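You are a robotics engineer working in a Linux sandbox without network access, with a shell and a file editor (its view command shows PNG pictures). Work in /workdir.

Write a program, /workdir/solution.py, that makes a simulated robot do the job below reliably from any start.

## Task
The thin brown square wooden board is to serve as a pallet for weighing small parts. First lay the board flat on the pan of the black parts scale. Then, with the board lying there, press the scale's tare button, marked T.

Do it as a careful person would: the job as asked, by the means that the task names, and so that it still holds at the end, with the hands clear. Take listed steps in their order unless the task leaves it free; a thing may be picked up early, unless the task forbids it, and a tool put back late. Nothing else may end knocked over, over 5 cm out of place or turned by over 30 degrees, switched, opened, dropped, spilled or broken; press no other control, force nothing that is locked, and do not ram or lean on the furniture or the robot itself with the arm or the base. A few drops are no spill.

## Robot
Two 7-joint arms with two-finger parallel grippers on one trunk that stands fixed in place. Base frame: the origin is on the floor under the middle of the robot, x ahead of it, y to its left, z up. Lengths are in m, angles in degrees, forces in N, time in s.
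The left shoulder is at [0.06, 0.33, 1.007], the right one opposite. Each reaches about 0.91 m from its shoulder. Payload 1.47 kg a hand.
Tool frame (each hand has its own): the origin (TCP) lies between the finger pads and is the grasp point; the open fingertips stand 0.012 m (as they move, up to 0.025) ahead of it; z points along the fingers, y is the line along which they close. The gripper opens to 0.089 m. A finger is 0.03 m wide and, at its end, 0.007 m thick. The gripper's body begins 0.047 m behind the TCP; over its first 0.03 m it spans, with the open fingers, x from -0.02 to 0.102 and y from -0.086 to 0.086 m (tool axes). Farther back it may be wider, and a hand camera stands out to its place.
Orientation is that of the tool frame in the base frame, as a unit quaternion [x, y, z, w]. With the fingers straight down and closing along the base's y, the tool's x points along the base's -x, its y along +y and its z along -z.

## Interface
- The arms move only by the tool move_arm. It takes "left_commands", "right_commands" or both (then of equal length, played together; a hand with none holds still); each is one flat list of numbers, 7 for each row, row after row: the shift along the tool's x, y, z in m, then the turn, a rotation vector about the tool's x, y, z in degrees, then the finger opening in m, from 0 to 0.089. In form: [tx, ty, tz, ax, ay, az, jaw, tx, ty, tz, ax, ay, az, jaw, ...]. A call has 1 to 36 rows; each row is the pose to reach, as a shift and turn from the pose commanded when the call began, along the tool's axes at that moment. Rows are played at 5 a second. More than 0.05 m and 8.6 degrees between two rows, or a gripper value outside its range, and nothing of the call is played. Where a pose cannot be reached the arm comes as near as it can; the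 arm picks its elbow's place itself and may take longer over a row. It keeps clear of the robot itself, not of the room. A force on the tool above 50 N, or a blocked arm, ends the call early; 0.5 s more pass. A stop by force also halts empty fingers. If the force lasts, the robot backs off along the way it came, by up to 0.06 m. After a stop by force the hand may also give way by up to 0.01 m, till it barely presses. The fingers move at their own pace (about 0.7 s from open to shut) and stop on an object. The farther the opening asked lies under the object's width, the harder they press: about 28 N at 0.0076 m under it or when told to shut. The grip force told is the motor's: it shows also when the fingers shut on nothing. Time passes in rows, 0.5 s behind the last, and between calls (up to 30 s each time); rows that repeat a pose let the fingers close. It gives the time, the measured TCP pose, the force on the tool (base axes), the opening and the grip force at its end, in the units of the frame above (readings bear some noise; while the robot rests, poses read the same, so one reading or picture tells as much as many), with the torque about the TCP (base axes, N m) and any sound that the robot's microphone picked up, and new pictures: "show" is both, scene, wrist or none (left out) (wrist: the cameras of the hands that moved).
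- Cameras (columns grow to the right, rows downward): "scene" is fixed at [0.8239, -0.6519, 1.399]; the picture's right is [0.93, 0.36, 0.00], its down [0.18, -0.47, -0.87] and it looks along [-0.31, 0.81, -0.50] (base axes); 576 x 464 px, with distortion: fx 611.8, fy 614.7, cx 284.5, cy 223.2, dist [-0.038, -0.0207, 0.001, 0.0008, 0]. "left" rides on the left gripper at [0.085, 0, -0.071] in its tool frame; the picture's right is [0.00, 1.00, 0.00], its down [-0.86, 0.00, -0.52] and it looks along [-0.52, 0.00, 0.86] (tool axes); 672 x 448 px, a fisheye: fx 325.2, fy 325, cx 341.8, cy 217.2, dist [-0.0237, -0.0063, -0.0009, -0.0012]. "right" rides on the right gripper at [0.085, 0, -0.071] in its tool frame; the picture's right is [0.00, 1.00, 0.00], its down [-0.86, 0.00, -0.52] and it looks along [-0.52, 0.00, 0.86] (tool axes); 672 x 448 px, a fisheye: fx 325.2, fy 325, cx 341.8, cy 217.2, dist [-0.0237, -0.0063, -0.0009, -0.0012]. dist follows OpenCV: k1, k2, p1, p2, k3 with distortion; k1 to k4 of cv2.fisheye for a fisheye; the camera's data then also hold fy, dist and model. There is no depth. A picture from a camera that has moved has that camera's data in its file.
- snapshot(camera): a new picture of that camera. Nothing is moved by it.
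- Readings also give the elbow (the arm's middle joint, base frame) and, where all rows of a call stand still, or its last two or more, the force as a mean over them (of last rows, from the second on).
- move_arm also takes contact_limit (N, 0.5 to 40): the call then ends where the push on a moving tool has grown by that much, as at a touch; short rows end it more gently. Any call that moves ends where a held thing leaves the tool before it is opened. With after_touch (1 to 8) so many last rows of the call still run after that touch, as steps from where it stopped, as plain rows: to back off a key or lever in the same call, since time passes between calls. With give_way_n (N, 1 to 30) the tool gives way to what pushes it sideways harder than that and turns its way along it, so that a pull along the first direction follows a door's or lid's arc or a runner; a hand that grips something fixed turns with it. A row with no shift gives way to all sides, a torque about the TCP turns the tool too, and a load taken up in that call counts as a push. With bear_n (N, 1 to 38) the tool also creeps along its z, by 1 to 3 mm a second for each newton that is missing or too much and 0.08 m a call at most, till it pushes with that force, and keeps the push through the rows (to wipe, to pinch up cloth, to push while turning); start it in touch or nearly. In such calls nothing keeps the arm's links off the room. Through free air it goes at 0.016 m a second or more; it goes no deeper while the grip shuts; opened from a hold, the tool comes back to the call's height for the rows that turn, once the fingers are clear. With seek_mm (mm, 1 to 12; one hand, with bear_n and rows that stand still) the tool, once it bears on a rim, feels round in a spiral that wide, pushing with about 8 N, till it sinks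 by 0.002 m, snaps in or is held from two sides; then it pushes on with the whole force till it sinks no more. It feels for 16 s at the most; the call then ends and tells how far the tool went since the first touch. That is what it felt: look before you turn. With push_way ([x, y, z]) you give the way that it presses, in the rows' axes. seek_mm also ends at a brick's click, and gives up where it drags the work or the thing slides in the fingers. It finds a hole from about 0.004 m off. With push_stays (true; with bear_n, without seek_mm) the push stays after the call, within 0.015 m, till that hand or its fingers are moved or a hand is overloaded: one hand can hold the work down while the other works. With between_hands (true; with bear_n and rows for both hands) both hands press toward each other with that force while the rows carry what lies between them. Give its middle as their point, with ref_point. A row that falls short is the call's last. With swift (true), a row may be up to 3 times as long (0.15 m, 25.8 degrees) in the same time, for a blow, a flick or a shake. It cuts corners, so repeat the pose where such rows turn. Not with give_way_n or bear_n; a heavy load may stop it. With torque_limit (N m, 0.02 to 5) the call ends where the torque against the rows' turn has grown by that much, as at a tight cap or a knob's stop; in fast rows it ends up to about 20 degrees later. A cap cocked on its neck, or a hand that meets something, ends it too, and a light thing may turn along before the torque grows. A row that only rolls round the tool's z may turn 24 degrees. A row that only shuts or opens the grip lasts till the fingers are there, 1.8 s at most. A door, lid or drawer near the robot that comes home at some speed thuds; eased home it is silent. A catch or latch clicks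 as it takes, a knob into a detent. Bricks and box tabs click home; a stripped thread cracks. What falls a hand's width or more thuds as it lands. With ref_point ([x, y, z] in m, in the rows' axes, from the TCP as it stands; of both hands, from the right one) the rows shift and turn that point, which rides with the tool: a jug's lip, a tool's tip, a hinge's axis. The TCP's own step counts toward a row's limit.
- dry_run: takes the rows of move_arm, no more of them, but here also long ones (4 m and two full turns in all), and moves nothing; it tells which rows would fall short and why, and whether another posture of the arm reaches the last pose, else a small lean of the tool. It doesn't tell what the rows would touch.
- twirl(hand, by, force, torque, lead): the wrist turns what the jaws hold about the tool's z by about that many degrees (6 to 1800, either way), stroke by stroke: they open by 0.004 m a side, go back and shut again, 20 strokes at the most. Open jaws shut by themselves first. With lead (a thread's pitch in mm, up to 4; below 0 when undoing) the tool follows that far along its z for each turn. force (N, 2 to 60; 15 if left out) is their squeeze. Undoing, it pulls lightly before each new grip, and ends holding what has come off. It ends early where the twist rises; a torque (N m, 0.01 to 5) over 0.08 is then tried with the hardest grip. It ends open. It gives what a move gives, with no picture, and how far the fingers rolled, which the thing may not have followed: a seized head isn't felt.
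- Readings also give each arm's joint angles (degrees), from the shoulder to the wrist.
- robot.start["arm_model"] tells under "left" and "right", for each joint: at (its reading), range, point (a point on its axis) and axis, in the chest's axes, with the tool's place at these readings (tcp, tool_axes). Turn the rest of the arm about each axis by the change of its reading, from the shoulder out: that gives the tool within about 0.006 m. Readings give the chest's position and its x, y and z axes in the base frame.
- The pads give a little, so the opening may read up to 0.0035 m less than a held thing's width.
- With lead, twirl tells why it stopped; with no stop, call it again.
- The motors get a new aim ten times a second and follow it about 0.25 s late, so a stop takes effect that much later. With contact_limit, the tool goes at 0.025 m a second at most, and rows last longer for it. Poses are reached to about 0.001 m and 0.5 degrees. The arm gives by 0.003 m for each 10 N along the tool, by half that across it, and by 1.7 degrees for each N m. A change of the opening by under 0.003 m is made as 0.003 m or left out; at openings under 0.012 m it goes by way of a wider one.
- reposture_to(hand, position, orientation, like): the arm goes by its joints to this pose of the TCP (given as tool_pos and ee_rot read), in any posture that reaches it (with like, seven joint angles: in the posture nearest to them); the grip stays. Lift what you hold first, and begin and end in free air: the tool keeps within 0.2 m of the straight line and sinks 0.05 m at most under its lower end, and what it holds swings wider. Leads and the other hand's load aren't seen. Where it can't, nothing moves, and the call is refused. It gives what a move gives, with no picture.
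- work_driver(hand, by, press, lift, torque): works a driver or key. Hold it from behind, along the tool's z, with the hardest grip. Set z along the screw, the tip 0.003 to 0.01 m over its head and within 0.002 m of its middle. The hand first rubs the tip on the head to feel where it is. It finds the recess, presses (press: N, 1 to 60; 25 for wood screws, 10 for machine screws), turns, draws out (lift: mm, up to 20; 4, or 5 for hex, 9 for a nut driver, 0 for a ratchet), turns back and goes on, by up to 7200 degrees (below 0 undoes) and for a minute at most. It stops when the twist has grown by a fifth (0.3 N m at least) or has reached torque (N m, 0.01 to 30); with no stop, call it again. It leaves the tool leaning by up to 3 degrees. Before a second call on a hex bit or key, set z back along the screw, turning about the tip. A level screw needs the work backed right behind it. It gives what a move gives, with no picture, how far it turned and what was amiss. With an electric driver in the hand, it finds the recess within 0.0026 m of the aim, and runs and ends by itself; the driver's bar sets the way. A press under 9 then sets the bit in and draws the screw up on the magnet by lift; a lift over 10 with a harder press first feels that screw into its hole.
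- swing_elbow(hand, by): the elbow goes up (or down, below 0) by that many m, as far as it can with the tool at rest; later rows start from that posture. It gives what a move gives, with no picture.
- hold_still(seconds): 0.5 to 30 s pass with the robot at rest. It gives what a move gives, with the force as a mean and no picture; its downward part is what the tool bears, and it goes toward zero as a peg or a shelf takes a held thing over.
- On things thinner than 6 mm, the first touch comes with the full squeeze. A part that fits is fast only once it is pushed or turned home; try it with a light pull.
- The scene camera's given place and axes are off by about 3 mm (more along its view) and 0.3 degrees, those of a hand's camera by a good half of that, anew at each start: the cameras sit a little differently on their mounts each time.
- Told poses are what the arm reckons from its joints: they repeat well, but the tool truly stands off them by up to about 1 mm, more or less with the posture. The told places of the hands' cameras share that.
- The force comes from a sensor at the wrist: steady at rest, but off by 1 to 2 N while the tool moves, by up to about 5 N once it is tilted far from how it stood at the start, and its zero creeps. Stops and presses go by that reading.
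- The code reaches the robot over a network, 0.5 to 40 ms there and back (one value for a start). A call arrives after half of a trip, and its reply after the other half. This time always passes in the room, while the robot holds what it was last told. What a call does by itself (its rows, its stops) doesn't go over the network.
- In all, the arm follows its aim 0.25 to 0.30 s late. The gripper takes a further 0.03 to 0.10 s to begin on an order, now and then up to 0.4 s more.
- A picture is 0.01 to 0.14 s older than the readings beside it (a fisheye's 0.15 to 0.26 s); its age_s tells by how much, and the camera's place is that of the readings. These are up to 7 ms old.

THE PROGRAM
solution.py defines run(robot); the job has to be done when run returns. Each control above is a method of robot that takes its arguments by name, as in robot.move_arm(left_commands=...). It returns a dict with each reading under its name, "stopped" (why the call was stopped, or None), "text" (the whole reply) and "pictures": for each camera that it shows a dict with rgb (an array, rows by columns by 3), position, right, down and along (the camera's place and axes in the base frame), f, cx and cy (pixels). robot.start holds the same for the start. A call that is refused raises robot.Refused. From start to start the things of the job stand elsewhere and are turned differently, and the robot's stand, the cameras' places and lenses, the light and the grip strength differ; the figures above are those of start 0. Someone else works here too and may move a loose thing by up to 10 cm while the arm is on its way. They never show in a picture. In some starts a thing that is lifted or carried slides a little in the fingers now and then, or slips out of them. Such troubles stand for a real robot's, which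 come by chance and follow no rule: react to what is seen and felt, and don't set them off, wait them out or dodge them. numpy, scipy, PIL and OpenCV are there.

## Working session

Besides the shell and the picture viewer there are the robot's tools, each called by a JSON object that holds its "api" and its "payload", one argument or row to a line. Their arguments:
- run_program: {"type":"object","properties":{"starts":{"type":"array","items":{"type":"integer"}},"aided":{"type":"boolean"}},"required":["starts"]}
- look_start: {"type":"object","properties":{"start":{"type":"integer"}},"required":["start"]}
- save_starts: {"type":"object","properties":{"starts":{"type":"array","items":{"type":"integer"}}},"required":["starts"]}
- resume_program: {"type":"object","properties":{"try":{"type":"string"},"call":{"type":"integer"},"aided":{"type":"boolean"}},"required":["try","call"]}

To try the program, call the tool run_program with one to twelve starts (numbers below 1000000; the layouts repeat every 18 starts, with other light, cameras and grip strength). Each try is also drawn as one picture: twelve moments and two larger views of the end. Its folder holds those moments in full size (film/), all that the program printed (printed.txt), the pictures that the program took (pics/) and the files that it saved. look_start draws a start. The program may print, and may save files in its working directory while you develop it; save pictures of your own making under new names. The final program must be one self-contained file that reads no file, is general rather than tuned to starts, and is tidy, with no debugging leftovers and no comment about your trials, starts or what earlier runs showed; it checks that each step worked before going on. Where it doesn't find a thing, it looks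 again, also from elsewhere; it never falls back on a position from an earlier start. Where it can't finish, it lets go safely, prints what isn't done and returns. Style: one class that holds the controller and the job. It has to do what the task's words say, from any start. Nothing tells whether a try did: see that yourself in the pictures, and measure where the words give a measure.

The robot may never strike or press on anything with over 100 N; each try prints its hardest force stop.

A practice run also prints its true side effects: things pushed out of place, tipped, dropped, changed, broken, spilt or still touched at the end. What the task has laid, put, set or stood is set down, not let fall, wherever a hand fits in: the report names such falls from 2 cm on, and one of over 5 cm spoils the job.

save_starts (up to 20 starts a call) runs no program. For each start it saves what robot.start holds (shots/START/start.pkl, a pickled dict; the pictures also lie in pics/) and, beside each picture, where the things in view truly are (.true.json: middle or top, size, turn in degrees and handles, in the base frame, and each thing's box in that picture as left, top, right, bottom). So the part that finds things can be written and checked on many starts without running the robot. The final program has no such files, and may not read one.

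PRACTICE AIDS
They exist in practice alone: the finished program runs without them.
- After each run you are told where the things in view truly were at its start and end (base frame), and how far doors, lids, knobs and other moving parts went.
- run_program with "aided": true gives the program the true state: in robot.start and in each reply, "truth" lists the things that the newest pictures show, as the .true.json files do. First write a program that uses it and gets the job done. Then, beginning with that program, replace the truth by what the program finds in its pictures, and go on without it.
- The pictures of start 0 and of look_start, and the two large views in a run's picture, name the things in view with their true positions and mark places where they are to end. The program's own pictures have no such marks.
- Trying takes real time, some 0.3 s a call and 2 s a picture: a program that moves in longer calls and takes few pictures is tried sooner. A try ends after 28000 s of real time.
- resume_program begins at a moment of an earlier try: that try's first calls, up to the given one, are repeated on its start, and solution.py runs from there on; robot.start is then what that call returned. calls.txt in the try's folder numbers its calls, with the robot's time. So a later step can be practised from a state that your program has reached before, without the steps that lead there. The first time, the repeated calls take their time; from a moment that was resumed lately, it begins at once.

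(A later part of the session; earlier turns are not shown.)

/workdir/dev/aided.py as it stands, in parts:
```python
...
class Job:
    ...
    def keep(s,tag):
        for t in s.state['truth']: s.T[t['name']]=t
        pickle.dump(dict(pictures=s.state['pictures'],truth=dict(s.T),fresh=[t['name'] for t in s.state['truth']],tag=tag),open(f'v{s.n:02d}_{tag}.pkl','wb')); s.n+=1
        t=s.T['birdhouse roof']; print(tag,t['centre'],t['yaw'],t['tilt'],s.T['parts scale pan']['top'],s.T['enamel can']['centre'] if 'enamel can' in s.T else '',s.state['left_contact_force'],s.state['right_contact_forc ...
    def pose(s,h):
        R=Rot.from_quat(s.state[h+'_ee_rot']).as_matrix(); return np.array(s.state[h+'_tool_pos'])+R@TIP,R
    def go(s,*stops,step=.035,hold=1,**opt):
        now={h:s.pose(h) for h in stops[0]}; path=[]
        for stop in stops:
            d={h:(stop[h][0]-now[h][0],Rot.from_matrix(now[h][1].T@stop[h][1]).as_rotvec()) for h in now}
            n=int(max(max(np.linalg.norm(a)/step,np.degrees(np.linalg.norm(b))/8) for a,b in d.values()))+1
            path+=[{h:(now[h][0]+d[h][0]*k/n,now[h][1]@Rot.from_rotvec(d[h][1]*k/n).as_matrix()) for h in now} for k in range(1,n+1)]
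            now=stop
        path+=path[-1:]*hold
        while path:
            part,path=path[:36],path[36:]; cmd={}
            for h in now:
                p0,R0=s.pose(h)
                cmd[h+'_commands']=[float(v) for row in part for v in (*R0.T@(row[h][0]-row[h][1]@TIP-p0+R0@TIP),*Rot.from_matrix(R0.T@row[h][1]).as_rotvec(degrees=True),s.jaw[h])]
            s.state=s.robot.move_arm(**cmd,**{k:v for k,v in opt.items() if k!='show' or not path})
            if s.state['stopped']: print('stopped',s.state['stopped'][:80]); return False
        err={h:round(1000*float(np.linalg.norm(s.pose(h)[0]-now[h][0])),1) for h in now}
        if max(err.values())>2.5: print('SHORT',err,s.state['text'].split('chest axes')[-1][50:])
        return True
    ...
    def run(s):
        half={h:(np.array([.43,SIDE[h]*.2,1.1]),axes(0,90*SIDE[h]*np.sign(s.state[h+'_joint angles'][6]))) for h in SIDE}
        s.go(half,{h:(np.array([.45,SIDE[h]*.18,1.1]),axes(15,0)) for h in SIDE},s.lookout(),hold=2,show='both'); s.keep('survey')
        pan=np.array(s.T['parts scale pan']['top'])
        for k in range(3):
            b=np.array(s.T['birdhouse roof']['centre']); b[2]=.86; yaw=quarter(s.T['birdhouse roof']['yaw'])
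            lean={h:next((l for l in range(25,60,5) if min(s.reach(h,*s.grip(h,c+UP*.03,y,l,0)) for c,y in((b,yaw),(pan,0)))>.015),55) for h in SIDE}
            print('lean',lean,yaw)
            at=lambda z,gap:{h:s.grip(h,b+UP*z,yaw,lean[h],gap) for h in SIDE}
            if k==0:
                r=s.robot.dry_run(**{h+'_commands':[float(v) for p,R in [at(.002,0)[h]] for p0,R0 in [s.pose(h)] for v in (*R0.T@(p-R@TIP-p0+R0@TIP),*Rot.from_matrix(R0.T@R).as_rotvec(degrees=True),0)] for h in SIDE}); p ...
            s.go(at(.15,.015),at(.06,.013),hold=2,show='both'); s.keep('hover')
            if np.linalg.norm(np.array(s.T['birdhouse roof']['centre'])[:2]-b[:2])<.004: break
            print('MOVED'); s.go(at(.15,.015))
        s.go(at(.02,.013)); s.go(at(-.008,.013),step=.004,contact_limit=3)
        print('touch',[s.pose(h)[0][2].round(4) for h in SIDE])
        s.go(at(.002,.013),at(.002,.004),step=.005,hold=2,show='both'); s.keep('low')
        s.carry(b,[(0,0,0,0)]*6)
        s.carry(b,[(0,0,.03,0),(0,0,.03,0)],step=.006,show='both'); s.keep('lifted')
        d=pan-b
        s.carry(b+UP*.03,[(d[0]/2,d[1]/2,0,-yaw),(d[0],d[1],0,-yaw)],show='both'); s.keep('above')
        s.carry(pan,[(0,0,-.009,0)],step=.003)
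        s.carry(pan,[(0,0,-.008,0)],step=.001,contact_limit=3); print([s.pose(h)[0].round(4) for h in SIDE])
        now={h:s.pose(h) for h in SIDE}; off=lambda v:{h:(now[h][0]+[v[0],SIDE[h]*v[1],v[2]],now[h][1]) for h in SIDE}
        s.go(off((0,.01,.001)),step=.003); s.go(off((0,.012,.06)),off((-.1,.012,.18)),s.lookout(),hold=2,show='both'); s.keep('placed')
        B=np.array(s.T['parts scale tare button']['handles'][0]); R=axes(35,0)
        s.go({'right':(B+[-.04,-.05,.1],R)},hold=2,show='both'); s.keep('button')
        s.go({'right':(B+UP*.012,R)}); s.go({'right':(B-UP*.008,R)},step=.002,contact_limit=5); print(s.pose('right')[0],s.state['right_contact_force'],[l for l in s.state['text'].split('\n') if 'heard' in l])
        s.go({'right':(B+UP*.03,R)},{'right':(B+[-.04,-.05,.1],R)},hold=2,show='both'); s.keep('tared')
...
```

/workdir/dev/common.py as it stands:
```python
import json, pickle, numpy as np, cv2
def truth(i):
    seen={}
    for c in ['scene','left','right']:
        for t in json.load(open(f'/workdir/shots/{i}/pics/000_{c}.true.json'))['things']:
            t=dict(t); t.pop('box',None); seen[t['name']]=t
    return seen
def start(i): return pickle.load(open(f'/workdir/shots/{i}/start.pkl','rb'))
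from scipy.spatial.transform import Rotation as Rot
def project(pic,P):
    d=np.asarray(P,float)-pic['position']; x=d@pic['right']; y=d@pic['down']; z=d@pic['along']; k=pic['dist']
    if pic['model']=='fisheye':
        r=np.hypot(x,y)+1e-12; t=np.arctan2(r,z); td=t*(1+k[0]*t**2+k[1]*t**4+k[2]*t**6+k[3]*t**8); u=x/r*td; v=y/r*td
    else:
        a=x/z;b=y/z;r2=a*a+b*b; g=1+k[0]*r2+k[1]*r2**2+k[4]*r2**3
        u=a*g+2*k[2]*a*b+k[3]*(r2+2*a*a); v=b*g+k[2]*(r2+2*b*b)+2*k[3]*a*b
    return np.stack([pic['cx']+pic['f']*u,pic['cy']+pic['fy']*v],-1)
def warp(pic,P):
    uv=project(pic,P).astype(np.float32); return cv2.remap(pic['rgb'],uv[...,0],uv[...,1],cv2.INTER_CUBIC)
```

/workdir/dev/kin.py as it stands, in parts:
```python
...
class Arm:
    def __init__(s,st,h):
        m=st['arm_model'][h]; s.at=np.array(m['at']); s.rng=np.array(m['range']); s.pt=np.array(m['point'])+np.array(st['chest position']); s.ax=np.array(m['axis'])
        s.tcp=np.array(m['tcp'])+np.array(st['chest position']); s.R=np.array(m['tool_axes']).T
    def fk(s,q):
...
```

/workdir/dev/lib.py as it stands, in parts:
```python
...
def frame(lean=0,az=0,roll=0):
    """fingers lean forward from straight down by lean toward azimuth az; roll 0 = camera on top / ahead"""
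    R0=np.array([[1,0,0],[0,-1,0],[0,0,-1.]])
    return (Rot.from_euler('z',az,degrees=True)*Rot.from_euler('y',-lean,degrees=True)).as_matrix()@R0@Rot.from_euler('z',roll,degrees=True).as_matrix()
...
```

{"api": "run_program", "payload": {
  "starts": [5],
  "aided": true
}}

```text
start 5: the program ran to its end; ended at 104 s after 54 calls; force stops 0; side effects: none; picture: runs/008_start5/film.png
truly, at the start (base frame, m): birdhouse roof middle [0.727, -0.155, 0.865], turned -3.0 degrees; parts scale pan top [0.798, 0.13, 0.878], turned -90.0 degrees; parts scale tare button middle [0.694, 0.075, 0.879], slid to -0.0 (shut 0.0, open 0.002); wax pad middle [0.54, -0.65, 0.874]; bag of screws middle [0.6, -0.85, 0.867], turned -80.0 degrees; enamel can middle [0.6, 0.29, 0.921], turned -90.0 degrees; oil measuring jug middle [0.79, -0.72, 0.925], turned -90.0 degrees; chain bath tin middle [0.77, -0.56, 0.89], turned -90.0 degrees; angles drawer middle [0.666, -0.72, 0.723], slid to 0.0 (shut 0.0, open 0.408); steel mending plate middle [0.78, -0.91, 0.863], turned -90.0 degrees
truly, at the end (base frame, m): birdhouse roof middle [0.715, -0.152, 0.865], turned 2.0 degrees; parts scale pan top [0.798, 0.13, 0.878], turned -90.0 degrees; parts scale tare button middle [0.694, 0.075, 0.879], slid to -0.0 (shut 0.0, open 0.002); shop rag middle [0.72, -0.349, 0.861], its own corners [[0.588, -0.315, 0.861], [0.59, -0.317, 0.863], [0.825, -0.27, 0.863], [0.824, -0.268, 0.861]], 52% lying open; wax tin middle [0.54, -0.21, 0.873], turned -90.0 degrees; parts scale middle [0.78, 0.13, 0.869], turned -90.0 degrees; knobs drawer middle [0.666, -0.1, 0.723], slid to 0.0 (shut 0.0, open 0.408); sanding sponge middle [0.93, -0.47, 0.873]; chain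 bath tin middle [0.77, -0.56, 0.89], turned -90.0 degrees; 22 mm bearing drawer middle [1.02, -0.059, 1.083], slid to 0.0 (shut 0.0, open 0.115); 28 mm bearing drawer middle [1.02, -0.247, 1.083], slid to 0.0 (shut 0.0, open 0.115); 26 mm bearing drawer middle [1.02, -0.153, 1.083], slid to 0.0 (shut 0.0, open 0.115); 19 mm bearing drawer middle [1.02, 0.035, 1.083], slid to 0.0 (shut 0.0, open 0.115); 32 mm bearing drawer middle [1.02, -0.341, 1.083], slid to 0.0 (shut 0.0, open 0.115); shims drawer middle [0.666, -0.1, 0.59], slid to 0.0 (shut 0.0, open 0.408); M10 washer drawer middle [1.02, -0.059, 1.151], slid to 0.0 (shut 0.0, open 0.115)
truly, parts that move: parts scale tare button slides from 0 (shut) to 2 (open) mm: -0 at the start, -0 to -0 on the way, -0 at the end; angles drawer slides from 0 (shut) to 408 (open) mm: 0 at the start, 0 to 0 on the way, 0 at the end; knobs drawer slides from 0 (shut) to 408 (open) mm: 0 at the start, 0 to 0 on the way, 0 at the end; 22 mm bearing drawer slides from 0 (shut) to 115 (open) mm: 0 at the start, 0 to 0 on the way, 0 at the end; 28 mm bearing drawer slides from 0 (shut) to 115 (open) mm: 0 at the start, 0 to 0 on the way, 0 at the end; 26 mm bearing drawer slides from 0 (shut) to 115 (open) mm: 0 at the start, 0 to 0 on the way, 0 at the end; 19 mm bearing drawer slides from 0 (shut) to 115 (open) mm: 0 at the start, 0 to 0 on the way, 0 at the end; M10 washer drawer slides from 0 (shut) to 115 (open) mm: 0 at the start, 0 to 0 on the way, 0 at the end
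start [0.727, -0.155, 0.865] -3.0 0 [0.798, 0.13, 0.878] [0.6, 0.29, 0.921] [0.0, 0.0, 0.0] [0.0, 0.0, 0.0]
SHORT {'left': 8.5, 'right': 1.0} 0]]
['left hand out of reach, approached as far as the arm can: row 10 (row 10: the arm is stretched; short by 0.009 m and 1.0 degrees)']
{'left': 25, 'right': 40} 0 12
lifted [0.73, -0.157, 0.899] -3.0 0 [0.893, 0.905]  | [729.8 -80.4 894.9] [  1.3 -25.3  -3.2] | [ 724.5 -231.9  895.4] [ -1.1 -39.9  -3.2]
there [0.799, 0.132, 0.898] -5.0 5 [0.887, 0.909]  | [801.4 207.7 889. ] [  1.  -25.2  -3. ] | [791.5  56.7 900.5] [ -1.3 -39.9  -2.7]
back [0.728, -0.156, 0.897] -4.0 1 [0.891, 0.904]  | [729.1 -79.5 892.9] [  1.3 -25.1  -3.3] | [ 722.  -231.2  894.9] [ -1.  -40.   -3.3]
SHORT {'left': 11.7, 'right': 14.3} 0]]
{'left': 25, 'right': 40} 0.004 12
lifted [0.726, -0.156, 0.899] -3.0 0 [0.893, 0.905]  | [727.9 -79.8 895.8] [  1.1 -25.1  -1.9] | [ 724.6 -231.4  895.6] [ -1.3 -40.   -2.2]
there [0.799, 0.132, 0.899] -5.0 5 [0.887, 0.911]  | [803.7 207.7 889.9] [  0.9 -24.9  -1.8] | [794.9  56.7 901. ] [ -1.3 -40.1  -1.7]
back [0.725, -0.156, 0.898] -4.0 1 [0.891, 0.905]  | [728.2 -79.5 894.8] [  1.  -24.9  -2. ] | [ 722.6 -230.9  895.4] [ -0.8 -39.9  -2.1]
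SHORT {'left': 12.2, 'right': 14.1} 0]]
{'left': 25, 'right': 40} 0 22
lifted [0.726, -0.156, 0.898] -2.0 1 [0.89, 0.905]  | [723.4 -80.2 892.7] [  2.6 -25.1  -0.9] | [ 721.4 -231.   895.8] [ -2.  -39.5  -2. ]
there [0.8, 0.132, 0.897] -6.0 11 [0.878, 0.916]  | [802.2 207.2 881.1] [  2.4 -24.8  -0.6] | [791.3  59.4 907.2] [ -2.1 -39.8  -1.2]
back [0.723, -0.156, 0.897] -3.0 2 [0.889, 0.904]  | [721.9 -80.2 891.4] [  2.5 -24.8  -0.9] | [ 718.  -230.5  895.7] [ -1.9 -39.5  -1.9]
SHORT {'left': 11.6, 'right': 15.6} 0]]
SHORT {'left': 9.3, 'right': 10.9} 0]]
{'left': 35, 'right': 45} 0 12
lifted [0.721, -0.154, 0.899] 0.0 1 [0.892, 0.905]  | [719.6 -78.4 894.5] [  1.5 -35.   -0.1] | [ 719.7 -229.8  895.8] [ -0.9 -44.8  -0.3]
there [0.8, 0.131, 0.898] -2.0 4 [0.888, 0.908]  | [800.2 206.9 890.4] [  1.2 -35.    0.1] | [797.3  55.5 898.9] [ -1.3 -44.8   0.2]
back [0.72, -0.154, 0.897] -1.0 0 [0.891, 0.904]  | [719.3 -78.3 894. ] [  1.6 -34.9  -0.1] | [ 718.8 -229.8  894.4] [ -0.9 -44.9  -0.3]
SHORT {'left': 12.5, 'right': 13.5} 0]]
```

```bash
cd /workdir/dev; python3 - <<'E'
from common import *
import glob
ims=[]
for r,tag in(('007_start5','button'),('007_start15','button'),('007_start15','tared')):
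    d=pickle.load(open(glob.glob(f'../runs/{r}/v*_{tag}.pkl')[0],'rb')); pic=d['pictures']['right']
    U,V=np.meshgrid(np.arange(-.04,-.125,-.00025),np.arange(.05,-.095,-.00025),indexing='ij')
    im=warp(pic,np.stack([.78+U,.13+V,U*0+.878],-1))
    g=im.astype(float).mean(2); m=(g>0.6*np.percentile(g[140:230,100:300],80))
    n,lab,st,ce=cv2.connectedComponentsWithStats(m.astype(np.uint8))
    for k in range(1,n):
        if 150<st[k,4]<40000: x,y,w,h,_=st[k]; print(r,'u',round(-40-(y+h/2)/4,1),'v',round(50-(x+w/2)/4,1),'size',h/4,w/4,im[lab==k].mean(0).round())
    ims.append(im)
cv2.imwrite('t.png',np.hstack(ims)[::2,::2,::-1])
for i in range(18):
    st=start(i);T=truth(i);b=np.array(T['birdhouse roof']['centre']);s=np.array(T['parts scale pan']['top']); o=''
    g=np.stack(np.meshgrid(np.linspace(-.045,.045,30),np.linspace(-.045,.045,30),[0]),-1)[:,:,0]
    pic=st['pictures']['scene']
    for P in (b+[0,0,.006],s+[-.25,-.2,-.018] if b[0]>.62 else s+[-.05,-.2,-.018],s):
        L=np.log(warp(pic,g+P).astype(float)+4).reshape(-1,3); a=L[:,0]-L[:,1]; c=L[:,1]-L[:,2]
        o+=f" | hue {np.percentile(np.degrees(np.arctan2(c,a)),[15,50,85]).round(0)} chr {np.median(np.hypot(a,c)):.2f} lum {np.median(L.mean(1)):.2f}"
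    if i%2: print(i,o)
E
```

```text
007_start5 u -47.5 v -8.9 size 15.0 117.75 [152.  97.  55.]
007_start5 u -82.5 v -22.6 size 85.0 145.25 [138.  97.  57.]
007_start5 u -88.2 v -0.9 size 25.0 61.25 [104. 104.  87.]
007_start5 u -86.0 v 8.4 size 9.5 4.25 [93. 93. 79.]
007_start5 u -86.0 v -2.6 size 9.5 4.25 [94. 94. 80.]
007_start5 u -87.9 v -54.9 size 11.25 9.25 [146. 142. 130.]
007_start5 u -87.5 v -19.9 size 7.0 4.75 [100. 100.  84.]
007_start5 u -92.2 v -61.5 size 6.5 5.0 [77. 70. 62.]
007_start15 u -49.8 v -10.6 size 19.5 121.25 [151.  90.  52.]
007_start15 u -82.5 v -32.1 size 85.0 126.25 [153. 104.  62.]
007_start15 u -87.5 v -2.0 size 25.0 60.5 [115. 111.  92.]
007_start15 u -85.2 v 7.1 size 9.5 3.75 [101.  96.  82.]
007_start15 u -85.2 v -3.9 size 9.5 4.25 [107. 102.  87.]
007_start15 u -86.8 v -55.8 size 10.5 9.5 [152. 143. 136.]
007_start15 u -86.8 v -20.9 size 7.0 4.75 [116. 111.  93.]
007_start15 u -49.6 v -10.5 size 19.25 121.0 [150.  89.  51.]
007_start15 u -82.5 v -22.6 size 85.0 145.25 [146.  99.  59.]
007_start15 u -87.1 v -1.5 size 24.75 61.0 [112. 107.  88.]
007_start15 u -85.1 v 8.5 size 10.25 4.5 [96. 91. 77.]
007_start15 u -87.0 v -55.2 size 11.0 9.0 [152. 140. 130.]
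007_start15 u -86.8 v -10.1 size 7.5 4.75 [104. 100.  84.]
007_start15 u -90.6 v -62.4 size 6.25 3.75 [77. 68. 62.]
1  | hue [39. 42. 44.] chr 0.62 lum 4.83 | hue [45. 47. 49.] chr 0.47 lum 5.16 | hue [23. 30. 35.] chr 0.23 lum 3.92
3  | hue [42. 45. 47.] chr 0.53 lum 4.85 | hue [47. 49. 51.] chr 0.43 lum 4.92 | hue [23. 33. 42.] chr 0.19 lum 3.60
5  | hue [44. 47. 49.] chr 0.69 lum 4.87 | hue [51. 53. 55.] chr 0.64 lum 4.92 | hue [47. 52. 57.] chr 0.44 lum 3.91
7  | hue [46. 49. 51.] chr 0.66 lum 4.84 | hue [54. 56. 58.] chr 0.62 lum 4.90 | hue [55. 58. 60.] chr 0.40 lum 3.95
9  | hue [36. 40. 43.] chr 0.43 lum 5.05 | hue [48. 50. 52.] chr 0.46 lum 5.06 | hue [15. 26. 36.] chr 0.17 lum 3.88
11  | hue [45. 48. 50.] chr 0.70 lum 4.65 | hue [53. 56. 58.] chr 0.66 lum 4.74 | hue [55. 58. 60.] chr 0.47 lum 3.77
13  | hue [47. 49. 51.] chr 0.72 lum 4.59 | hue [55. 57. 58.] chr 0.70 lum 4.72 | hue [46. 57. 61.] chr 0.46 lum 3.82
15  | hue [45. 47. 50.] chr 0.72 lum 4.68 | hue [53. 55. 57.] chr 0.67 lum 4.84 | hue [46. 55. 61.] chr 0.43 lum 3.88
17  | hue [44. 46. 48.] chr 0.76 lum 4.88 | hue [51. 53. 54.] chr 0.72 lum 4.91 | hue [44. 50. 53.] chr 0.49 lum 3.96
```

View /workdir/dev/t.png

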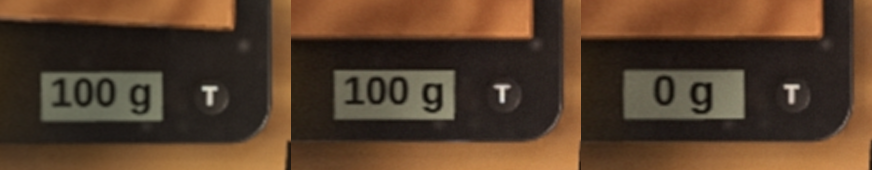

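```bash
cd /workdir; cat > dev/core.py <<'E'
"""Lay the wooden board on the pan of the parts scale, then tare the scale.

The board is wider than a gripper opens, so the two shut hands pinch it by opposite edges and
carry it between them. Where the hands have no room or reach for that, one hand first slides the
board to a free place. A place on the bench is an array (x, y, yaw in degrees) in the base frame.
"""
import cv2
import numpy as np
from scipy import ndimage
from scipy.spatial.transform import Rotation

SIDE = {"left": 1, "right": -1}
UP = np.array([0.0, 0.0, 1.0])

# The things. The scale's own x runs from its display toward its pan.
BOARD_SIZE, BOARD_HEIGHT = (0.14, 0.14), 0.011
SCALE_SIZE, SCALE_HEIGHT = (0.22, 0.17), 0.018
PAN_AT, DISPLAY_AT, BUTTON_AT = (0.018, 0.0), (-0.086, 0.0), (-0.086, -0.055)
DISPLAY_SIZE, BUTTON_HEIGHT = (0.025, 0.061), 0.003

# The hand, in its tool frame. It works camera up, leaning forward, so TIP is its lowest edge.
TIP = np.array([-0.015, 0.0, 0.0245])
FINGER_THICKNESS = 0.006
HAND_BOXES = [((-0.015, 0.015), (-0.006, 0.006), (0.012, 0.0245)),  # fingertips
              ((-0.015, 0.015), (-0.017, 0.017), (-0.02, 0.005)),  # fingers
              ((-0.022, 0.038), (-0.058, 0.058), (-0.11, -0.04)),  # housing
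              ((-0.056, -0.03), (-0.022, 0.022), (-0.135, -0.08)),  # box under the housing
              ((0.07, 0.105), (-0.015, 0.015), (-0.1, -0.06)),  # camera
              ((-0.04, 0.04), (-0.045, 0.045), (-0.2, -0.13)),  # flange
              ((-0.13, 0.04), (-0.08, 0.08), (-0.29, -0.22))]  # wrist
FINGER_OUTLINE = [(0.009, 0.029), (0.016, 0.01), (0.021, -0.014), (0.033, -0.029), (0.056, -0.032)]
LEANS = range(25, 60, 5)

# The work. Heights are those of TIP or of the board's underside over what lies below.
WORK_AREA = ((0.28, 1.08), (-0.55, 0.55))
CELL, LAYER = 0.005, 0.005
TRAVEL_HEIGHT, HOVER_HEIGHT, CARRY_HEIGHT, GRIP_HEIGHT = 0.17, 0.06, 0.034, 0.002
TALLEST = 0.14
FINGER_GAP = 0.013
SQUEEZE, SLIDE_PRESS, SLIDE_OPENING = 12, 8, 0.05
LOOKOUTS = [(0.47, 0.0), (0.58, -0.1), (0.42, 0.08), (0.42, -0.15)]

# The layers of a view: is the pixel seen, how wood-, board- and black-like it is, how bright.
SEEN, WOOD, RED, BLACK, LIGHT = range(5)


class PalletJob:
    """The controller of both arms, the eyes and the job."""

    def __init__(self, robot):
        self.robot = robot
        self.state = robot.start
        self.aim = {hand: self.measured_axes(hand) for hand in SIDE}
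        self.opening = {hand: 0.0 for hand in SIDE}
        self.bench = self.state["chest position"][2] - 0.15  # a guess till it is seen and felt
        self.bench_felt = False
        self.scale = self.board = None
        self.room = self.footing = None
        self.turned_down = []
        self.grid = self.lattice(*WORK_AREA, CELL)
        self.hand_points = np.array([(x, y, z) for box in HAND_BOXES
                                     for x in box[0] for y in np.linspace(*box[1], 3)
                                     for z in np.linspace(*box[2], 3)]) - TIP

    # ------------------------------------------------------------------ geometry

    @staticmethod
    def axes(lean, heading):
        """Tool axes with the fingers leaning from straight down toward a heading."""
        turn = Rotation.from_euler("yz", [-lean, heading], degrees=True)
        return turn.as_matrix() @ np.diag([1.0, -1.0, -1.0])

    @staticmethod
    def quarter(yaw):
        """The smallest turn that is the same as this one for a square."""
        return (yaw + 45) % 90 - 45

    @staticmethod
    def lattice(x_span, y_span, step):
        """Points (x, y) over a rectangle, rows along x and columns along y."""
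        lines = [np.linspace(a, b, round((b - a) / step) + 1) for a, b in (x_span, y_span)]
        return np.stack(np.meshgrid(*lines, indexing="ij"), -1)

    @staticmethod
    def to_base(place, points, z):
        """Points (x, y) of a thing at a place, as base points at height z."""
        cos, sin = np.cos(np.radians(place[2])), np.sin(np.radians(place[2]))
        flat = np.asarray(points) @ np.array([[cos, sin], [-sin, cos]]) + place[:2]
        return np.concatenate([flat, np.full(flat.shape[:-1] + (1,), z)], -1)

    @staticmethod
    def depth_in(place, size, points):
        """How far points lie inside a rectangle at a place; below 0 outside it."""
        cos, sin = np.cos(np.radians(place[2])), np.sin(np.radians(place[2]))
        own = (np.asarray(points)[..., :2] - place[:2]) @ np.array([[cos, -sin], [sin, cos]])
        return (np.array(size) / 2 - np.abs(own)).min(-1)

    def outline(self, board, z):
        """Base points along the board's edges."""
        points = self.lattice((-1, 1), (-1, 1), 0.2)
        return self.to_base(board, points[np.abs(points).max(-1) > 0.99] * BOARD_SIZE / 2, z)

    def pan(self):
        """The place in which the board is to end."""
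        return np.array([*self.to_base(self.scale, PAN_AT, 0)[:2], self.quarter(self.scale[2])])

    def support(self, board):
        """The height of what the board lies on, or None if it leans on the scale's edge."""
        if self.depth_in(self.scale, SCALE_SIZE, board) > 0.01:
            return self.bench + SCALE_HEIGHT
        if self.depth_in(self.scale, SCALE_SIZE, self.outline(board, 0)).max() > 0.003:
            return None
        return self.bench

    # ------------------------------------------------------------------ moving

    def measured_axes(self, hand):
        return Rotation.from_quat(self.state[hand + "_ee_rot"]).as_matrix()

    def tip(self, hand):
        return np.array(self.state[hand + "_tool_pos"]) + self.measured_axes(hand) @ TIP

    def rows(self, hand, poses):
        """The flat list of rows that takes a hand through poses (tip, axes)."""
        aim = self.aim[hand]
        tcp = self.tip(hand) - aim @ TIP
        return [float(value) for tip, axes in poses
                for value in (*aim.T @ (tip - axes @ TIP - tcp),
                              *Rotation.from_matrix(aim.T @ axes).as_rotvec(degrees=True),
                              self.opening[hand])]

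    def move(self, *stops, step=0.035, show="none", **options):
        """Move straight through stops, each {hand: (tip, axes)}. Tell whether the hands arrived."""
        here = {hand: (self.tip(hand), self.aim[hand]) for hand in stops[0]}
        path = []
        for stop in stops:
            shift = {hand: stop[hand][0] - here[hand][0] for hand in here}
            turn = {hand: Rotation.from_matrix(stop[hand][1] @ here[hand][1].T).as_rotvec()
                    for hand in here}
            count = 1 + int(max(max(np.linalg.norm(shift[hand]) / step,
                                    np.degrees(np.linalg.norm(turn[hand])) / 8) for hand in here))
            path += [{hand: (here[hand][0] + part * shift[hand],
                             Rotation.from_rotvec(part * turn[hand]).as_matrix() @ here[hand][1])
                      for hand in here} for part in np.arange(1, count + 1) / count]
            here = stop
        path += path[-1:] * (1 if show == "none" else 3)
        while path:
            batch, path = path[:36], path[36:]
            commands = {hand + "_commands": self.rows(hand, [row[hand] for row in batch])
                        for hand in here}
            self.state = self.robot.move_arm(**commands, show="none" if path else show, **options)
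            miss = 0.0
            for hand, (tip, axes) in batch[-1].items():
                off = Rotation.from_matrix(axes.T @ self.measured_axes(hand)).magnitude()
                self.aim[hand] = axes if np.degrees(off) < 1 else self.measured_axes(hand)
                miss = max(miss, np.linalg.norm(self.tip(hand) - tip), 0.1 * off)
            if self.state["stopped"] or miss > 0.02:
                return False
        return miss < 0.005 or "bear_n" in options

    def shifted(self, hands, up=0.0, apart=0.0):
        """The hands' poses, raised and spread from where they are."""
        return {hand: (self.tip(hand) + up * UP - apart * SIDE[hand] * self.aim[hand][:, 1],
                       self.aim[hand]) for hand in hands}

    def spare_reach(self, hand, tip, axes):
        """How much farther the arm could stretch in this pose."""
        model = self.state.get("arm_model") or self.robot.start["arm_model"]
        model = model[hand]
        shoulder, elbow, wrist = np.array(model["point"])[[1, 3, 5]]
        length = np.linalg.norm(elbow - shoulder) + np.linalg.norm(wrist - elbow)
        offset = np.array(model["tool_axes"]) @ (model["tcp"] - wrist)
        way = axes.T @ (shoulder + self.state["chest position"] - tip) + TIP
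        return length - np.hypot(way[2] + offset[2], np.hypot(*way[:2]) - np.hypot(*offset[:2]))

    def overhead(self, poses):
        """The same poses at travelling height, leaning further if the reach asks for it."""
        raised = {}
        for hand, (tip, axes) in poses.items():
            tip = np.array([*tip[:2], max(tip[2], self.bench + TRAVEL_HEIGHT)])
            for more in range(0, 35, 5):
                leaned = axes @ Rotation.from_euler("y", more, degrees=True).as_matrix()
                if self.spare_reach(hand, tip, leaned) > 0.015:
                    break
            raised[hand] = tip, leaned
        return raised

    def lookout(self, x, y):
        return {hand: (np.array([x, y + 0.14 * side, self.bench + 0.24]), self.axes(45, 0))
                for hand, side in SIDE.items()}

    def get_ready(self):
        """Shut the hands and roll their cameras to the front, the way that the wrists allow."""
        def poses(lean, roll):
            return {hand: (np.array([0.43, 0.2 * side, self.bench + 0.25]), self.axes(
                lean, roll * side * np.sign(self.state[hand + "_joint angles"][6])))
                for hand, side in SIDE.items()}
        self.move(poses(0, 90), poses(15, 0))

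    def withdraw(self):
        """Take low hands straight up to travelling height."""
        for _ in range(2):
            low = [hand for hand in SIDE if self.tip(hand)[2] < self.bench + TRAVEL_HEIGHT - 0.02]
            if low:
                self.move(self.shifted(low, up=0.03), self.overhead(self.shifted(low)), step=0.02)

    def feel_down(self, poses, depth, force=3):
        """Lower hands from poses by up to depth. Give the tips' height at a touch, else None."""
        self.move({hand: (tip - depth * UP, axes) for hand, (tip, axes) in poses.items()},
                  step=0.004, contact_limit=force)
        if self.state["stopped"]:
            return min(self.tip(hand)[2] for hand in poses) + 0.0005
        return None

    # ------------------------------------------------------------------ seeing

    @staticmethod
    def project(view, points):
        """Pixels of base points; points outside the lens's field come to lie off the picture."""
        way = points - view["position"]
        x, y, z = way @ view["right"], way @ view["down"], way @ view["along"]
        radius = np.hypot(x, y) + 1e-12
        angle = np.arctan2(radius, z)
        k = view["dist"]
        if view["model"] == "fisheye":
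            gain = angle * np.polyval([*k[::-1], 1], angle ** 2) / radius
            u, v, inside = x * gain, y * gain, angle < 1.02
        else:
            x, y = x / np.maximum(z, 1e-6), y / np.maximum(z, 1e-6)
            square = x * x + y * y
            gain = np.polyval([k[4], k[1], k[0], 1], square)
            u = x * gain + 2 * k[2] * x * y + k[3] * (square + 2 * x * x)
            v = y * gain + 2 * k[3] * x * y + k[2] * (square + 2 * y * y)
            inside = angle < 0.8
        pixels = np.stack([view["cx"] + view["f"] * u, view["cy"] + view["fy"] * v], -1)
        return np.where(inside[..., None], pixels, -99).astype(np.float32)

    def sample(self, view, points):
        """The view's layers at a lattice of base points."""
        pixels = self.project(view, points)
        return np.stack([cv2.remap(layer, pixels, None, cv2.INTER_LINEAR)
                         for layer in view["layers"]])

    def read_view(self, name, picture):
        """Turn a picture into layers, with colours taken relative to the bench's wood."""
        logs = np.log(cv2.GaussianBlur(picture["rgb"].astype(np.float32), (0, 0), 0.8) + 4)
        red, yellow = logs[..., 0] - logs[..., 1], logs[..., 1] - logs[..., 2]
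        hue, chroma, light = np.degrees(np.arctan2(yellow, red)), np.hypot(red, yellow), logs.mean(2)
        seen = np.ones_like(light)
        if name in SIDE:
            half = np.array([(0.016, y, z) for y, z in FINGER_OUTLINE])
            own = np.vstack([half[::-1] * (1, -1, 1), half]) - TIP
            edge = self.project(picture, self.tip(name) + own @ self.measured_axes(name).T)
            below = [(edge[-1, 0] + 90, len(seen)), (edge[0, 0] - 90, len(seen))]
            cv2.fillPoly(seen, [np.vstack([edge, below]).astype(np.int32)], 0)
        view = dict(picture, name=name, layers=[seen, hue, chroma, light])
        top = self.sample(view, self.to_base(np.zeros(3), self.grid[30:-20], self.bench))
        top = top[1:, (top[0] > 0.99) & (np.abs(top[1] - 52) < 18) & (top[2] > 0.35) & (top[3] > 3.8)]
        wood_hue, wood_chroma, wood_light = np.median(top, 1) if top.size else (52, 0.6, 4.8)
        redder, richer, brighter = wood_hue - hue, chroma / wood_chroma, light - wood_light
        wood = (redder > -9) & (redder < 20) & (richer > 0.5) & (richer < 1.45) & (brighter > -1.2)
        black = np.clip(-2.5 * brighter + 2 * (1 - richer) - 1.7, 0, 1)
        board = wood * np.clip(redder / 7, -0.5, 1.3)
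        view["layers"] = [np.float32(seen * layer) for layer in (1, wood, board, black, brighter)]
        return view

    def views(self):
        return [self.read_view(name, picture) for name, picture in self.state["pictures"].items()]

    def search(self, views, layer, z, template, yaws):
        """The place on a level where a layer best meets a template, and the score there."""
        points = self.to_base(np.zeros(3), self.grid, z)
        total = sum(self.sample(view, points) * (0.5 if view["name"] == "scene" else 1)
                    for view in views)
        picture = np.float32(total[layer] / np.maximum(total[SEEN], 0.5))
        patch = self.lattice((-0.16, 0.16), (-0.16, 0.16), CELL)
        best = -np.inf, None
        for yaw in yaws:
            kernel = np.float32(template(self.to_base((0, 0, -yaw), patch, 0)))
            scores = cv2.filter2D(picture, -1, kernel, borderType=cv2.BORDER_CONSTANT)
            cell = np.unravel_index(scores.argmax(), scores.shape)
            if scores[cell] > best[0]:
                best = scores[cell], np.array([*self.grid[cell], yaw])
        return best

    def fit_edges(self, views, place, size, z, edge_score, turns):
        """Shift and turn a rectangle onto the edges in the views. Give its place and contrast."""
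        slack, step = 10, 0.001
        spans = [(-side / 2 - (slack + 2) * step, side / 2 + (slack + 2) * step) for side in size]
        patch = self.lattice(*spans, step)
        best = -np.inf, place
        for yaw in place[2] + np.asarray(turns):
            tried = np.array([*place[:2], yaw])
            scores, weight = np.zeros((2, 2 * slack + 1)), 1e-6
            for view in views:
                layers = self.sample(view, self.to_base(tried, patch, z))
                share = 0.3 if view["name"] == "scene" else 1
                weight += share * layers[SEEN].mean()
                for axis, turned in enumerate((layers, layers.transpose(0, 2, 1))):
                    band = turned[:, :, slack + 6:-slack - 6]
                    for rim in (band[:, :2 * slack + 5], band[:, :-2 * slack - 6:-1]):
                        seen = (rim[SEEN, 4:] * rim[SEEN, :-4]) > 0.98
                        score = edge_score(((rim[:, 4:] - rim[:, :-4]) * seen).mean(2))
                        scores[axis] += share * (score if rim.strides[1] > 0 else score[::-1])
            scores = ndimage.gaussian_filter1d(scores, 1.2, axis=1)
            contrast = scores.max(1).sum() / (4 * weight)
            if contrast > best[0]:
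                shift = (scores.argmax(1) - slack) * step
                best = contrast, np.array([*self.to_base(tried, shift, 0)[:2], yaw])
        return best

    def find_board(self, views):
        """The board's place, or None. It is the square of wood that is redder than the bench."""
        def template(points):
            depth = self.depth_in(np.zeros(3), BOARD_SIZE, points)
            inside, ring = depth > 0.003, (depth < -0.004) & (depth > -0.025)
            return inside / inside.sum() - ring / ring.sum()

        def edge_score(inward):
            return inward[RED] + 3 * np.clip(np.abs(inward[LIGHT]), 0, 0.25)

        score, board = self.search(views, RED, self.bench + BOARD_HEIGHT + SCALE_HEIGHT / 3,
                                   template, range(-45, 45, 5))
        if score < 0.35:
            return None
        for turns in (np.arange(-6, 7, 1.5), np.arange(-1, 1.5, 0.5)):
            z = (self.support(board) or self.bench + SCALE_HEIGHT * 2 / 3) + BOARD_HEIGHT
            contrast, board = self.fit_edges(views, board, BOARD_SIZE, z, edge_score, turns)
        return np.array([*board[:2], self.quarter(board[2])]) if contrast > 0.3 else None

    def fit_display(self, views, scale, z):
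        """The contrast and place of the scale's pale display."""
        near = np.array([*self.to_base(scale, DISPLAY_AT, 0)[:2], scale[2]])
        return self.fit_edges(views, near, DISPLAY_SIZE, z, lambda inward: inward[LIGHT], [0])

    def find_scale(self, views):
        """The scale's place, or None. It is the black slab with a pale display at one end."""
        def template(points):
            depth = self.depth_in(np.zeros(3), SCALE_SIZE, points)
            pan = self.depth_in(np.array([*PAN_AT, 0]), BOARD_SIZE, points)
            display = self.depth_in(np.array([*DISPLAY_AT, 0]), DISPLAY_SIZE, points)
            black = (depth > 0.002) & (pan < -0.002) & (display < -0.002)
            ring, pale = (depth < -0.006) & (depth > -0.025), display > 0.002
            return black / black.sum() - 0.6 * ring / ring.sum() - 0.4 * pale / pale.sum()

        z = self.bench + SCALE_HEIGHT
        score, scale = self.search(views, BLACK, z, template, range(-180, 180, 5))
        if score < 0.4:
            return None
        _, scale = self.fit_edges(views, scale, SCALE_SIZE, z, lambda inward: inward[BLACK],
                                  np.arange(-4, 4.5, 0.5))
        contrast, display = self.fit_display(views, scale, z)
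        if contrast < 0.15:
            return None
        return np.array([*self.to_base(display, np.negative(DISPLAY_AT), 0)[:2], scale[2]])

    def sight_bench(self, views):
        """Set the bench's height to that at which the cameras agree on the scale's display."""
        matrix, vector, count = np.zeros((3, 3)), np.zeros(3), 0
        for view in views:
            scale = self.find_scale([view])
            if scale is not None:
                way = self.to_base(scale, DISPLAY_AT, self.bench + SCALE_HEIGHT) - view["position"]
                across = (np.eye(3) - np.outer(way, way) / (way @ way)) / (way @ way)
                matrix, vector, count = matrix + across, vector + across @ view["position"], count + 1
        if count > 1:
            self.bench += np.clip(np.linalg.solve(matrix, vector)[2] - SCALE_HEIGHT - self.bench,
                                  -0.05, 0.05)

    def map_bench(self, views):
        """Map the bench's front edge and the room between the things that stand on it.

        A point is free if some camera sees bare wood, or the scale, right through it. That
        overrates tall things, so their heights are capped.
        """
        def wood_at(height):
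            points = self.to_base(np.zeros(3), self.grid, self.bench + height)
            found = []
            for view in views:
                layers = self.sample(view, points)
                eye = view["position"]
                behind = eye + (points - eye) * (eye[2] - top) / (eye[2] - self.bench - height)
                on_scale = self.depth_in(self.scale, SCALE_SIZE, behind) > -0.012
                found.append((layers[WOOD] > 0.9) | (on_scale & (layers[SEEN] > 0.9)))
            return ndimage.binary_opening(np.any(found, 0), iterations=1, border_value=1)

        top = self.bench + SCALE_HEIGHT
        bare = wood_at(0)
        deep = ndimage.binary_opening(bare, np.ones((8, 1)))
        columns = np.flatnonzero(deep.any(0))
        xs, ys = self.grid[deep.argmax(0)[columns], columns].T
        line = np.array([0, np.median(xs)])
        for band in (0.06, 0.03, 0.015):
            near = np.abs(xs - np.polyval(line, ys)) < band
            line = np.polyfit(ys[near], xs[near], 1) if near.sum() > 20 else line
        self.footing = self.grid[..., 0] - np.polyval(line, self.grid[..., 1])

        heights = np.where(bare, 0, 0.01)
        standing = np.ones_like(bare)
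        for height in np.arange(0.02, TALLEST, 0.01):
            standing &= ~wood_at(height)
            heights[standing] = height + 0.01
        things = ndimage.binary_opening((heights > 0) & (self.footing > 0.025), iterations=1)
        heights *= things
        heights[(self.depth_in(self.scale, SCALE_SIZE, self.grid) > 0)] = SCALE_HEIGHT
        self.heights = heights
        self.room = np.stack([
            CELL * (ndimage.distance_transform_edt(~taken) - ndimage.distance_transform_edt(taken))
            if taken.any() else np.ones(taken.shape)
            for taken in (heights > level + 1e-6 for level in np.arange(0, TALLEST + LAYER, LAYER))])

    def survey(self):
        """Find the scale and the board, from one lookout after another, and map the bench."""
        self.withdraw()
        missing = "scale"
        for x, y in LOOKOUTS:
            self.move(self.lookout(x, y), show="both")
            views = self.views()
            if not self.bench_felt:
                self.sight_bench(views)
            scale = self.find_scale(views)
            if scale is None:
                continue
            self.scale, missing = scale, "board"
            self.board = self.find_board(views)
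            if self.board is not None:
                self.map_bench(views)
                return
        raise RuntimeError(f"the {missing} was not found")

    def board_has_moved(self, board):
        """Check the board against the newest pictures; small differences go into self.board."""
        seen = self.find_board(self.views())
        if seen is None:
            return True
        turn = self.quarter(seen[2] - board[2])
        self.board = np.array([*seen[:2], board[2] + turn])
        return np.linalg.norm(seen[:2] - board[:2]) > 0.008 or abs(turn) > 5

    # ------------------------------------------------------------------ planning

    def cells(self, points):
        """Map indices of base points."""
        index = np.round((points[..., :2] - self.grid[0, 0]) / CELL).astype(int)
        return tuple(np.moveaxis(np.clip(index, 0, np.array(self.grid.shape[:2]) - 1), -1, 0))

    def clearance(self, points):
        """The least level distance from these points to anything that stands higher."""
        layer = np.clip((points[:, 2] - self.bench) / LAYER + 1e-3, 0, len(self.room) - 1)
        return self.room[(layer.astype(int), *self.cells(points))].min()

    def hand_clearance(self, poses, widen=0.0):
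        points = self.hand_points.copy()
        points[:, 1] += widen * np.sign(points[:, 1]) * (points[:, 2] > -0.1)
        return min(self.clearance(tip + points @ axes.T) for tip, axes in poses.values())

    def pinch(self, board, z, leans, gap=0.0):
        """Poses with the fingers' flat backs at the middles of the board's left and right edges."""
        poses = {}
        for hand, lean in leans.items():
            slope = np.tan(np.radians(lean))
            own = (0.003 * (slope - 1 / slope),
                   SIDE[hand] * (BOARD_SIZE[1] / 2 + FINGER_THICKNESS + gap))
            poses[hand] = self.to_base(board, own, z), self.axes(lean, board[2])
        return poses

    @staticmethod
    def along(route):
        """Places at short steps along a route."""
        places = [route[0]]
        for start, end in zip(route, route[1:]):
            count = 1 + int(max(np.linalg.norm((end - start)[:2]) / 0.02, abs(end - start)[2] / 10))
            places += [start + (end - start) * part / count for part in range(1, count + 1)]
        return places

    def plan_carry(self, board, z, margin):
        """The hands' leans and a route from this place to the pan, or None if there is no room."""
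        pan, high = self.pan(), self.bench + CARRY_HEIGHT + GRIP_HEIGHT
        leans = {}
        for hand in SIDE:
            for lean in LEANS:
                poses = [self.pinch(place, level, {hand: lean})[hand]
                         for place, level in ((board, z + HOVER_HEIGHT), (pan, high))]
                if min(self.spare_reach(hand, *pose) for pose in poses) > 0.012:
                    leans[hand] = lean
                    break
            else:
                return None
        if self.hand_clearance(self.pinch(board, z + GRIP_HEIGHT, leans, FINGER_GAP)) < margin:
            return None

        def room(place):
            return min(self.clearance(self.outline(place, high - 0.008)),
                       self.hand_clearance(self.pinch(place, high, leans)))

        ends = min(room(board), room(pan), 0.04)
        routes = [[board, np.array([board[0] + (pan[0] - board[0]) * ahead,
                                    board[1] + (pan[1] - board[1]) * across + aside, pan[2]]), pan]
                  for aside in (0, -0.04, 0.04)
                  for ahead, across in ((0.5, 0.5), (0.7, 0.3), (0.3, 0.7), (0.8, 0), (0, 0.8))]
        rooms = [min(ends, *map(room, self.along(route))) for route in routes]
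        best = int(np.argmax(np.array(rooms) > max(rooms) - 0.004))
        return (leans, routes[best]) if rooms[best] >= min(margin, max(ends - 0.005, 0.005)) else None

    def pressing(self, hand, board, z, lean, heading):
        """The pose with the parted fingertips on the board's middle."""
        return {hand: (np.array([*board[:2], z]), self.axes(lean, board[2] + heading))}

    def plan_slide(self, board):
        """The hand, lean, heading and target of the shortest slide that leaves room for a carry."""
        top = self.bench + BOARD_HEIGHT
        spots = self.grid[::4, ::4][self.footing[::4, ::4] > 0.07]
        spots = spots[np.argsort(np.linalg.norm(spots - board[:2], axis=1))]
        for margin in (0.03, 0.015):
            for spot in spots:
                target = np.array([*spot, board[2] + self.quarter(self.pan()[2] - board[2])])
                if self.clearance(self.outline(target, self.bench)) < margin:
                    continue
                places = self.along([board, target])
                rooms = np.array([self.clearance(self.outline(place, self.bench)) for place in places])
                gone = np.linalg.norm((places - board)[:, :2], axis=1)
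                if np.any(rooms < np.minimum(0.012, rooms[0] - 0.004 + 0.2 * gone)):
                    continue
                if not self.plan_carry(np.array([*spot, self.pan()[2]]), self.bench, margin):
                    continue
                options = []
                for hand in SIDE:
                    for heading in -target[2] + np.array([0, -20, 20, -40, 40]):
                        for lean in LEANS:
                            poses = [self.pressing(hand, place, top, lean, heading) for place in places]
                            if min(self.spare_reach(hand, *pose[hand]) for pose in poses) > 0.03:
                                room = min(self.hand_clearance(pose, 0.02) for pose in poses)
                                options.append((min(room, 0.03) - 1e-4 * lean, hand, lean, heading))
                                break
                if options and max(options)[0] > 0:
                    return (*max(options, key=lambda option: option[0])[1:], target)
        return None

    def in_reach(self, stops):
        """Ask the robot whether the hands can pass these stops."""
        commands = {hand + "_commands": self.rows(hand, [stop[hand] for stop in stops])
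                    for hand in stops[0]}
        return "every row is in reach" in self.robot.dry_run(**commands)["text"]

    # ------------------------------------------------------------------ the job

    def slide_board(self):
        """Press on the board with one hand and slide it to where both hands can take it."""
        plan = self.plan_slide(self.board)
        if plan is None:
            raise RuntimeError("there is no room to take the board")
        hand, lean, heading, target = plan
        other = "left" if hand == "right" else "right"
        top = self.bench + BOARD_HEIGHT
        hover = self.pressing(hand, self.board, top + HOVER_HEIGHT, lean, heading)
        aside = np.array([0.4, 0.3 * SIDE[other], self.bench + 0.26]), self.axes(25, 0)
        self.move({other: aside})
        if not self.move(self.overhead(hover), hover, show="both") or self.board_has_moved(self.board):
            return
        self.opening[hand] = SLIDE_OPENING
        near = self.pressing(hand, self.board, top + SCALE_HEIGHT + 0.01, lean, heading)
        z = self.feel_down(near, SCALE_HEIGHT + 0.025) if self.move(near, step=0.01) else None
        if z is not None and z > top - 0.008:
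            start = self.pressing(hand, self.board, z, lean, heading)
            for stop in (start, self.pressing(hand, target, z, lean, heading)):
                down = [float(value) for value in self.aim[hand].T @ -UP]
                if not self.move(stop, step=0.008, bear_n=SLIDE_PRESS, push_way=down):
                    break
        self.move(self.shifted([hand], up=0.04), step=0.01)
        self.opening[hand] = 0.0

    def carry(self, shift, turn=0.0, step=0.012, rests=1, **options):
        """Shift and turn the board between the pressing hands. Tell whether it is still there."""
        count = 1 + int(max(np.linalg.norm(shift) / step, abs(turn) / 3))
        count = min(count, 36 - rests)
        parts = [*np.arange(1, count + 1) / count] + [1] * rests
        commands = {hand + "_commands": [float(value) for part in parts for value in
                                         (*aim.T @ shift * part, *aim.T @ UP * turn * part, 0)]
                    for hand, aim in self.aim.items()}
        middle = (self.tip("left") - self.tip("right")) / 2
        self.state = self.robot.move_arm(
            **commands, between_hands=True, bear_n=SQUEEZE, show="none",
            ref_point=[float(value) for value in self.aim["right"].T @ middle + TIP], **options)
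        turned = Rotation.from_euler("z", turn, degrees=True).as_matrix()
        self.aim = {hand: turned @ aim for hand, aim in self.aim.items()}
        across = self.aim["right"][:, 1]
        width = (self.tip("right") - self.tip("left")) @ across - 2 * FINGER_THICKNESS
        squeeze = np.subtract(self.state["right_contact_force"], self.state["left_contact_force"])
        return (not self.state["stopped"] and abs(width - BOARD_SIZE[1]) < 0.006
                and squeeze @ across > SQUEEZE)

    def carry_board(self, z, leans, route):
        """Pinch the board, carry it along the route and set it down on the pan."""
        hover = self.pinch(self.board, z + HOVER_HEIGHT, leans, FINGER_GAP)
        if not self.move(self.overhead(hover), hover, show="both") or self.board_has_moved(self.board):
            return
        board = self.board
        near = self.pinch(board, z + BOARD_HEIGHT + 0.012, leans, FINGER_GAP)
        if not self.move(near, step=0.01):
            return
        if z == self.bench:
            touch = self.feel_down(near, BOARD_HEIGHT + 0.012 + 0.015)
            if touch is None or abs(touch - z) > (0.004 if self.bench_felt else 0.008):
                return
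            z = self.bench = touch
            self.bench_felt = True
            self.move(self.pinch(board, z + 2 * GRIP_HEIGHT, leans, FINGER_GAP))
        elif self.feel_down(near, BOARD_HEIGHT + 0.012 - 2 * GRIP_HEIGHT) is not None:
            return
        self.move(self.pinch(board, z + GRIP_HEIGHT, leans, FINGER_GAP), show="both")
        if self.board_has_moved(board):
            return
        self.move(self.pinch(board, z + GRIP_HEIGHT, leans, 0.004), step=0.004)

        def way_to(place, level):
            goal = self.pinch(place, level + GRIP_HEIGHT, leans)
            return np.mean([goal[hand][0] - self.tip(hand) for hand in SIDE], 0)

        high, top = self.bench + CARRY_HEIGHT, self.bench + SCALE_HEIGHT
        held = self.carry(np.zeros(3), rests=7) and self.carry((high - z) * UP, step=0.006)
        for start, end in zip([board, *route[1:]], route[1:]):
            held = held and self.carry(way_to(end, high), end[2] - start[2])
        if held and self.carry(way_to(route[-1], top + 0.004), step=0.003):
            self.carry(-0.009 * UP, step=0.001, contact_limit=3)
        self.let_go()

    def let_go(self):
        """Part the hands. The first step takes up the arms' give."""
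        for apart in (0.008, 0.008):
            self.move(self.shifted(SIDE, apart=apart), step=0.004)

    def board_is_on_pan(self):
        pan = self.pan()
        return (np.linalg.norm(self.board[:2] - pan[:2]) < 0.011
                and abs(self.quarter(self.board[2] - pan[2])) < 7)

    def lay_board(self):
        """Look, then slide or carry the board, till it is seen to lie on the pan."""
        for _ in range(10):
            self.survey()
            if self.board_is_on_pan():
                return
            z = self.support(self.board)
            plan = None if z is None else self.plan_carry(self.board, z, 0.012)
            if plan:
                leans, route = plan
                hover = self.pinch(self.board, z + HOVER_HEIGHT, leans, FINGER_GAP)
                stops = [self.overhead(hover), hover, self.pinch(self.board, z + GRIP_HEIGHT, leans)]
                stops += [self.pinch(place, self.bench + CARRY_HEIGHT, leans) for place in route]
                if self.in_reach(stops):
                    self.carry_board(z, leans, route)
                    continue
            self.slide_board()
        raise RuntimeError("the board could not be brought onto the pan")

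    def display_shows_zero(self, view):
        """Whether the writing is as short as '0 g', which leaves both ends of the display blank."""
        patch = self.lattice((-0.008, 0.008), (-0.027, 0.027), 0.0005) + DISPLAY_AT
        light = self.sample(view, self.to_base(self.scale, patch, self.bench + SCALE_HEIGHT))[LIGHT]
        ink = np.flatnonzero((light < np.percentile(light, 85) - 0.4).mean(0) > 0.15)
        return ink.size > 0 and 0.015 < np.ptp(ink) * 0.0005 < 0.036

    def look_at_button(self, hand, lean):
        """Find the scale afresh from close by, and give that view (None if it isn't found)."""
        button = self.to_base(self.scale, BUTTON_AT, self.bench + SCALE_HEIGHT)
        self.move({hand: (button + (-0.05, 0.04 * SIDE[hand], 0.11), self.axes(lean, 0))}, show="wrist")
        views = [view for view in self.views() if view["name"] == hand]
        scale = self.find_scale(views) if views else None
        if scale is None:
            return None
        self.scale = scale
        return views[0]

    def tare(self, force):
        """Press the tare button. Tell whether it clicked and the display then reads zero."""
        z = self.bench + SCALE_HEIGHT + BUTTON_HEIGHT
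        options = []
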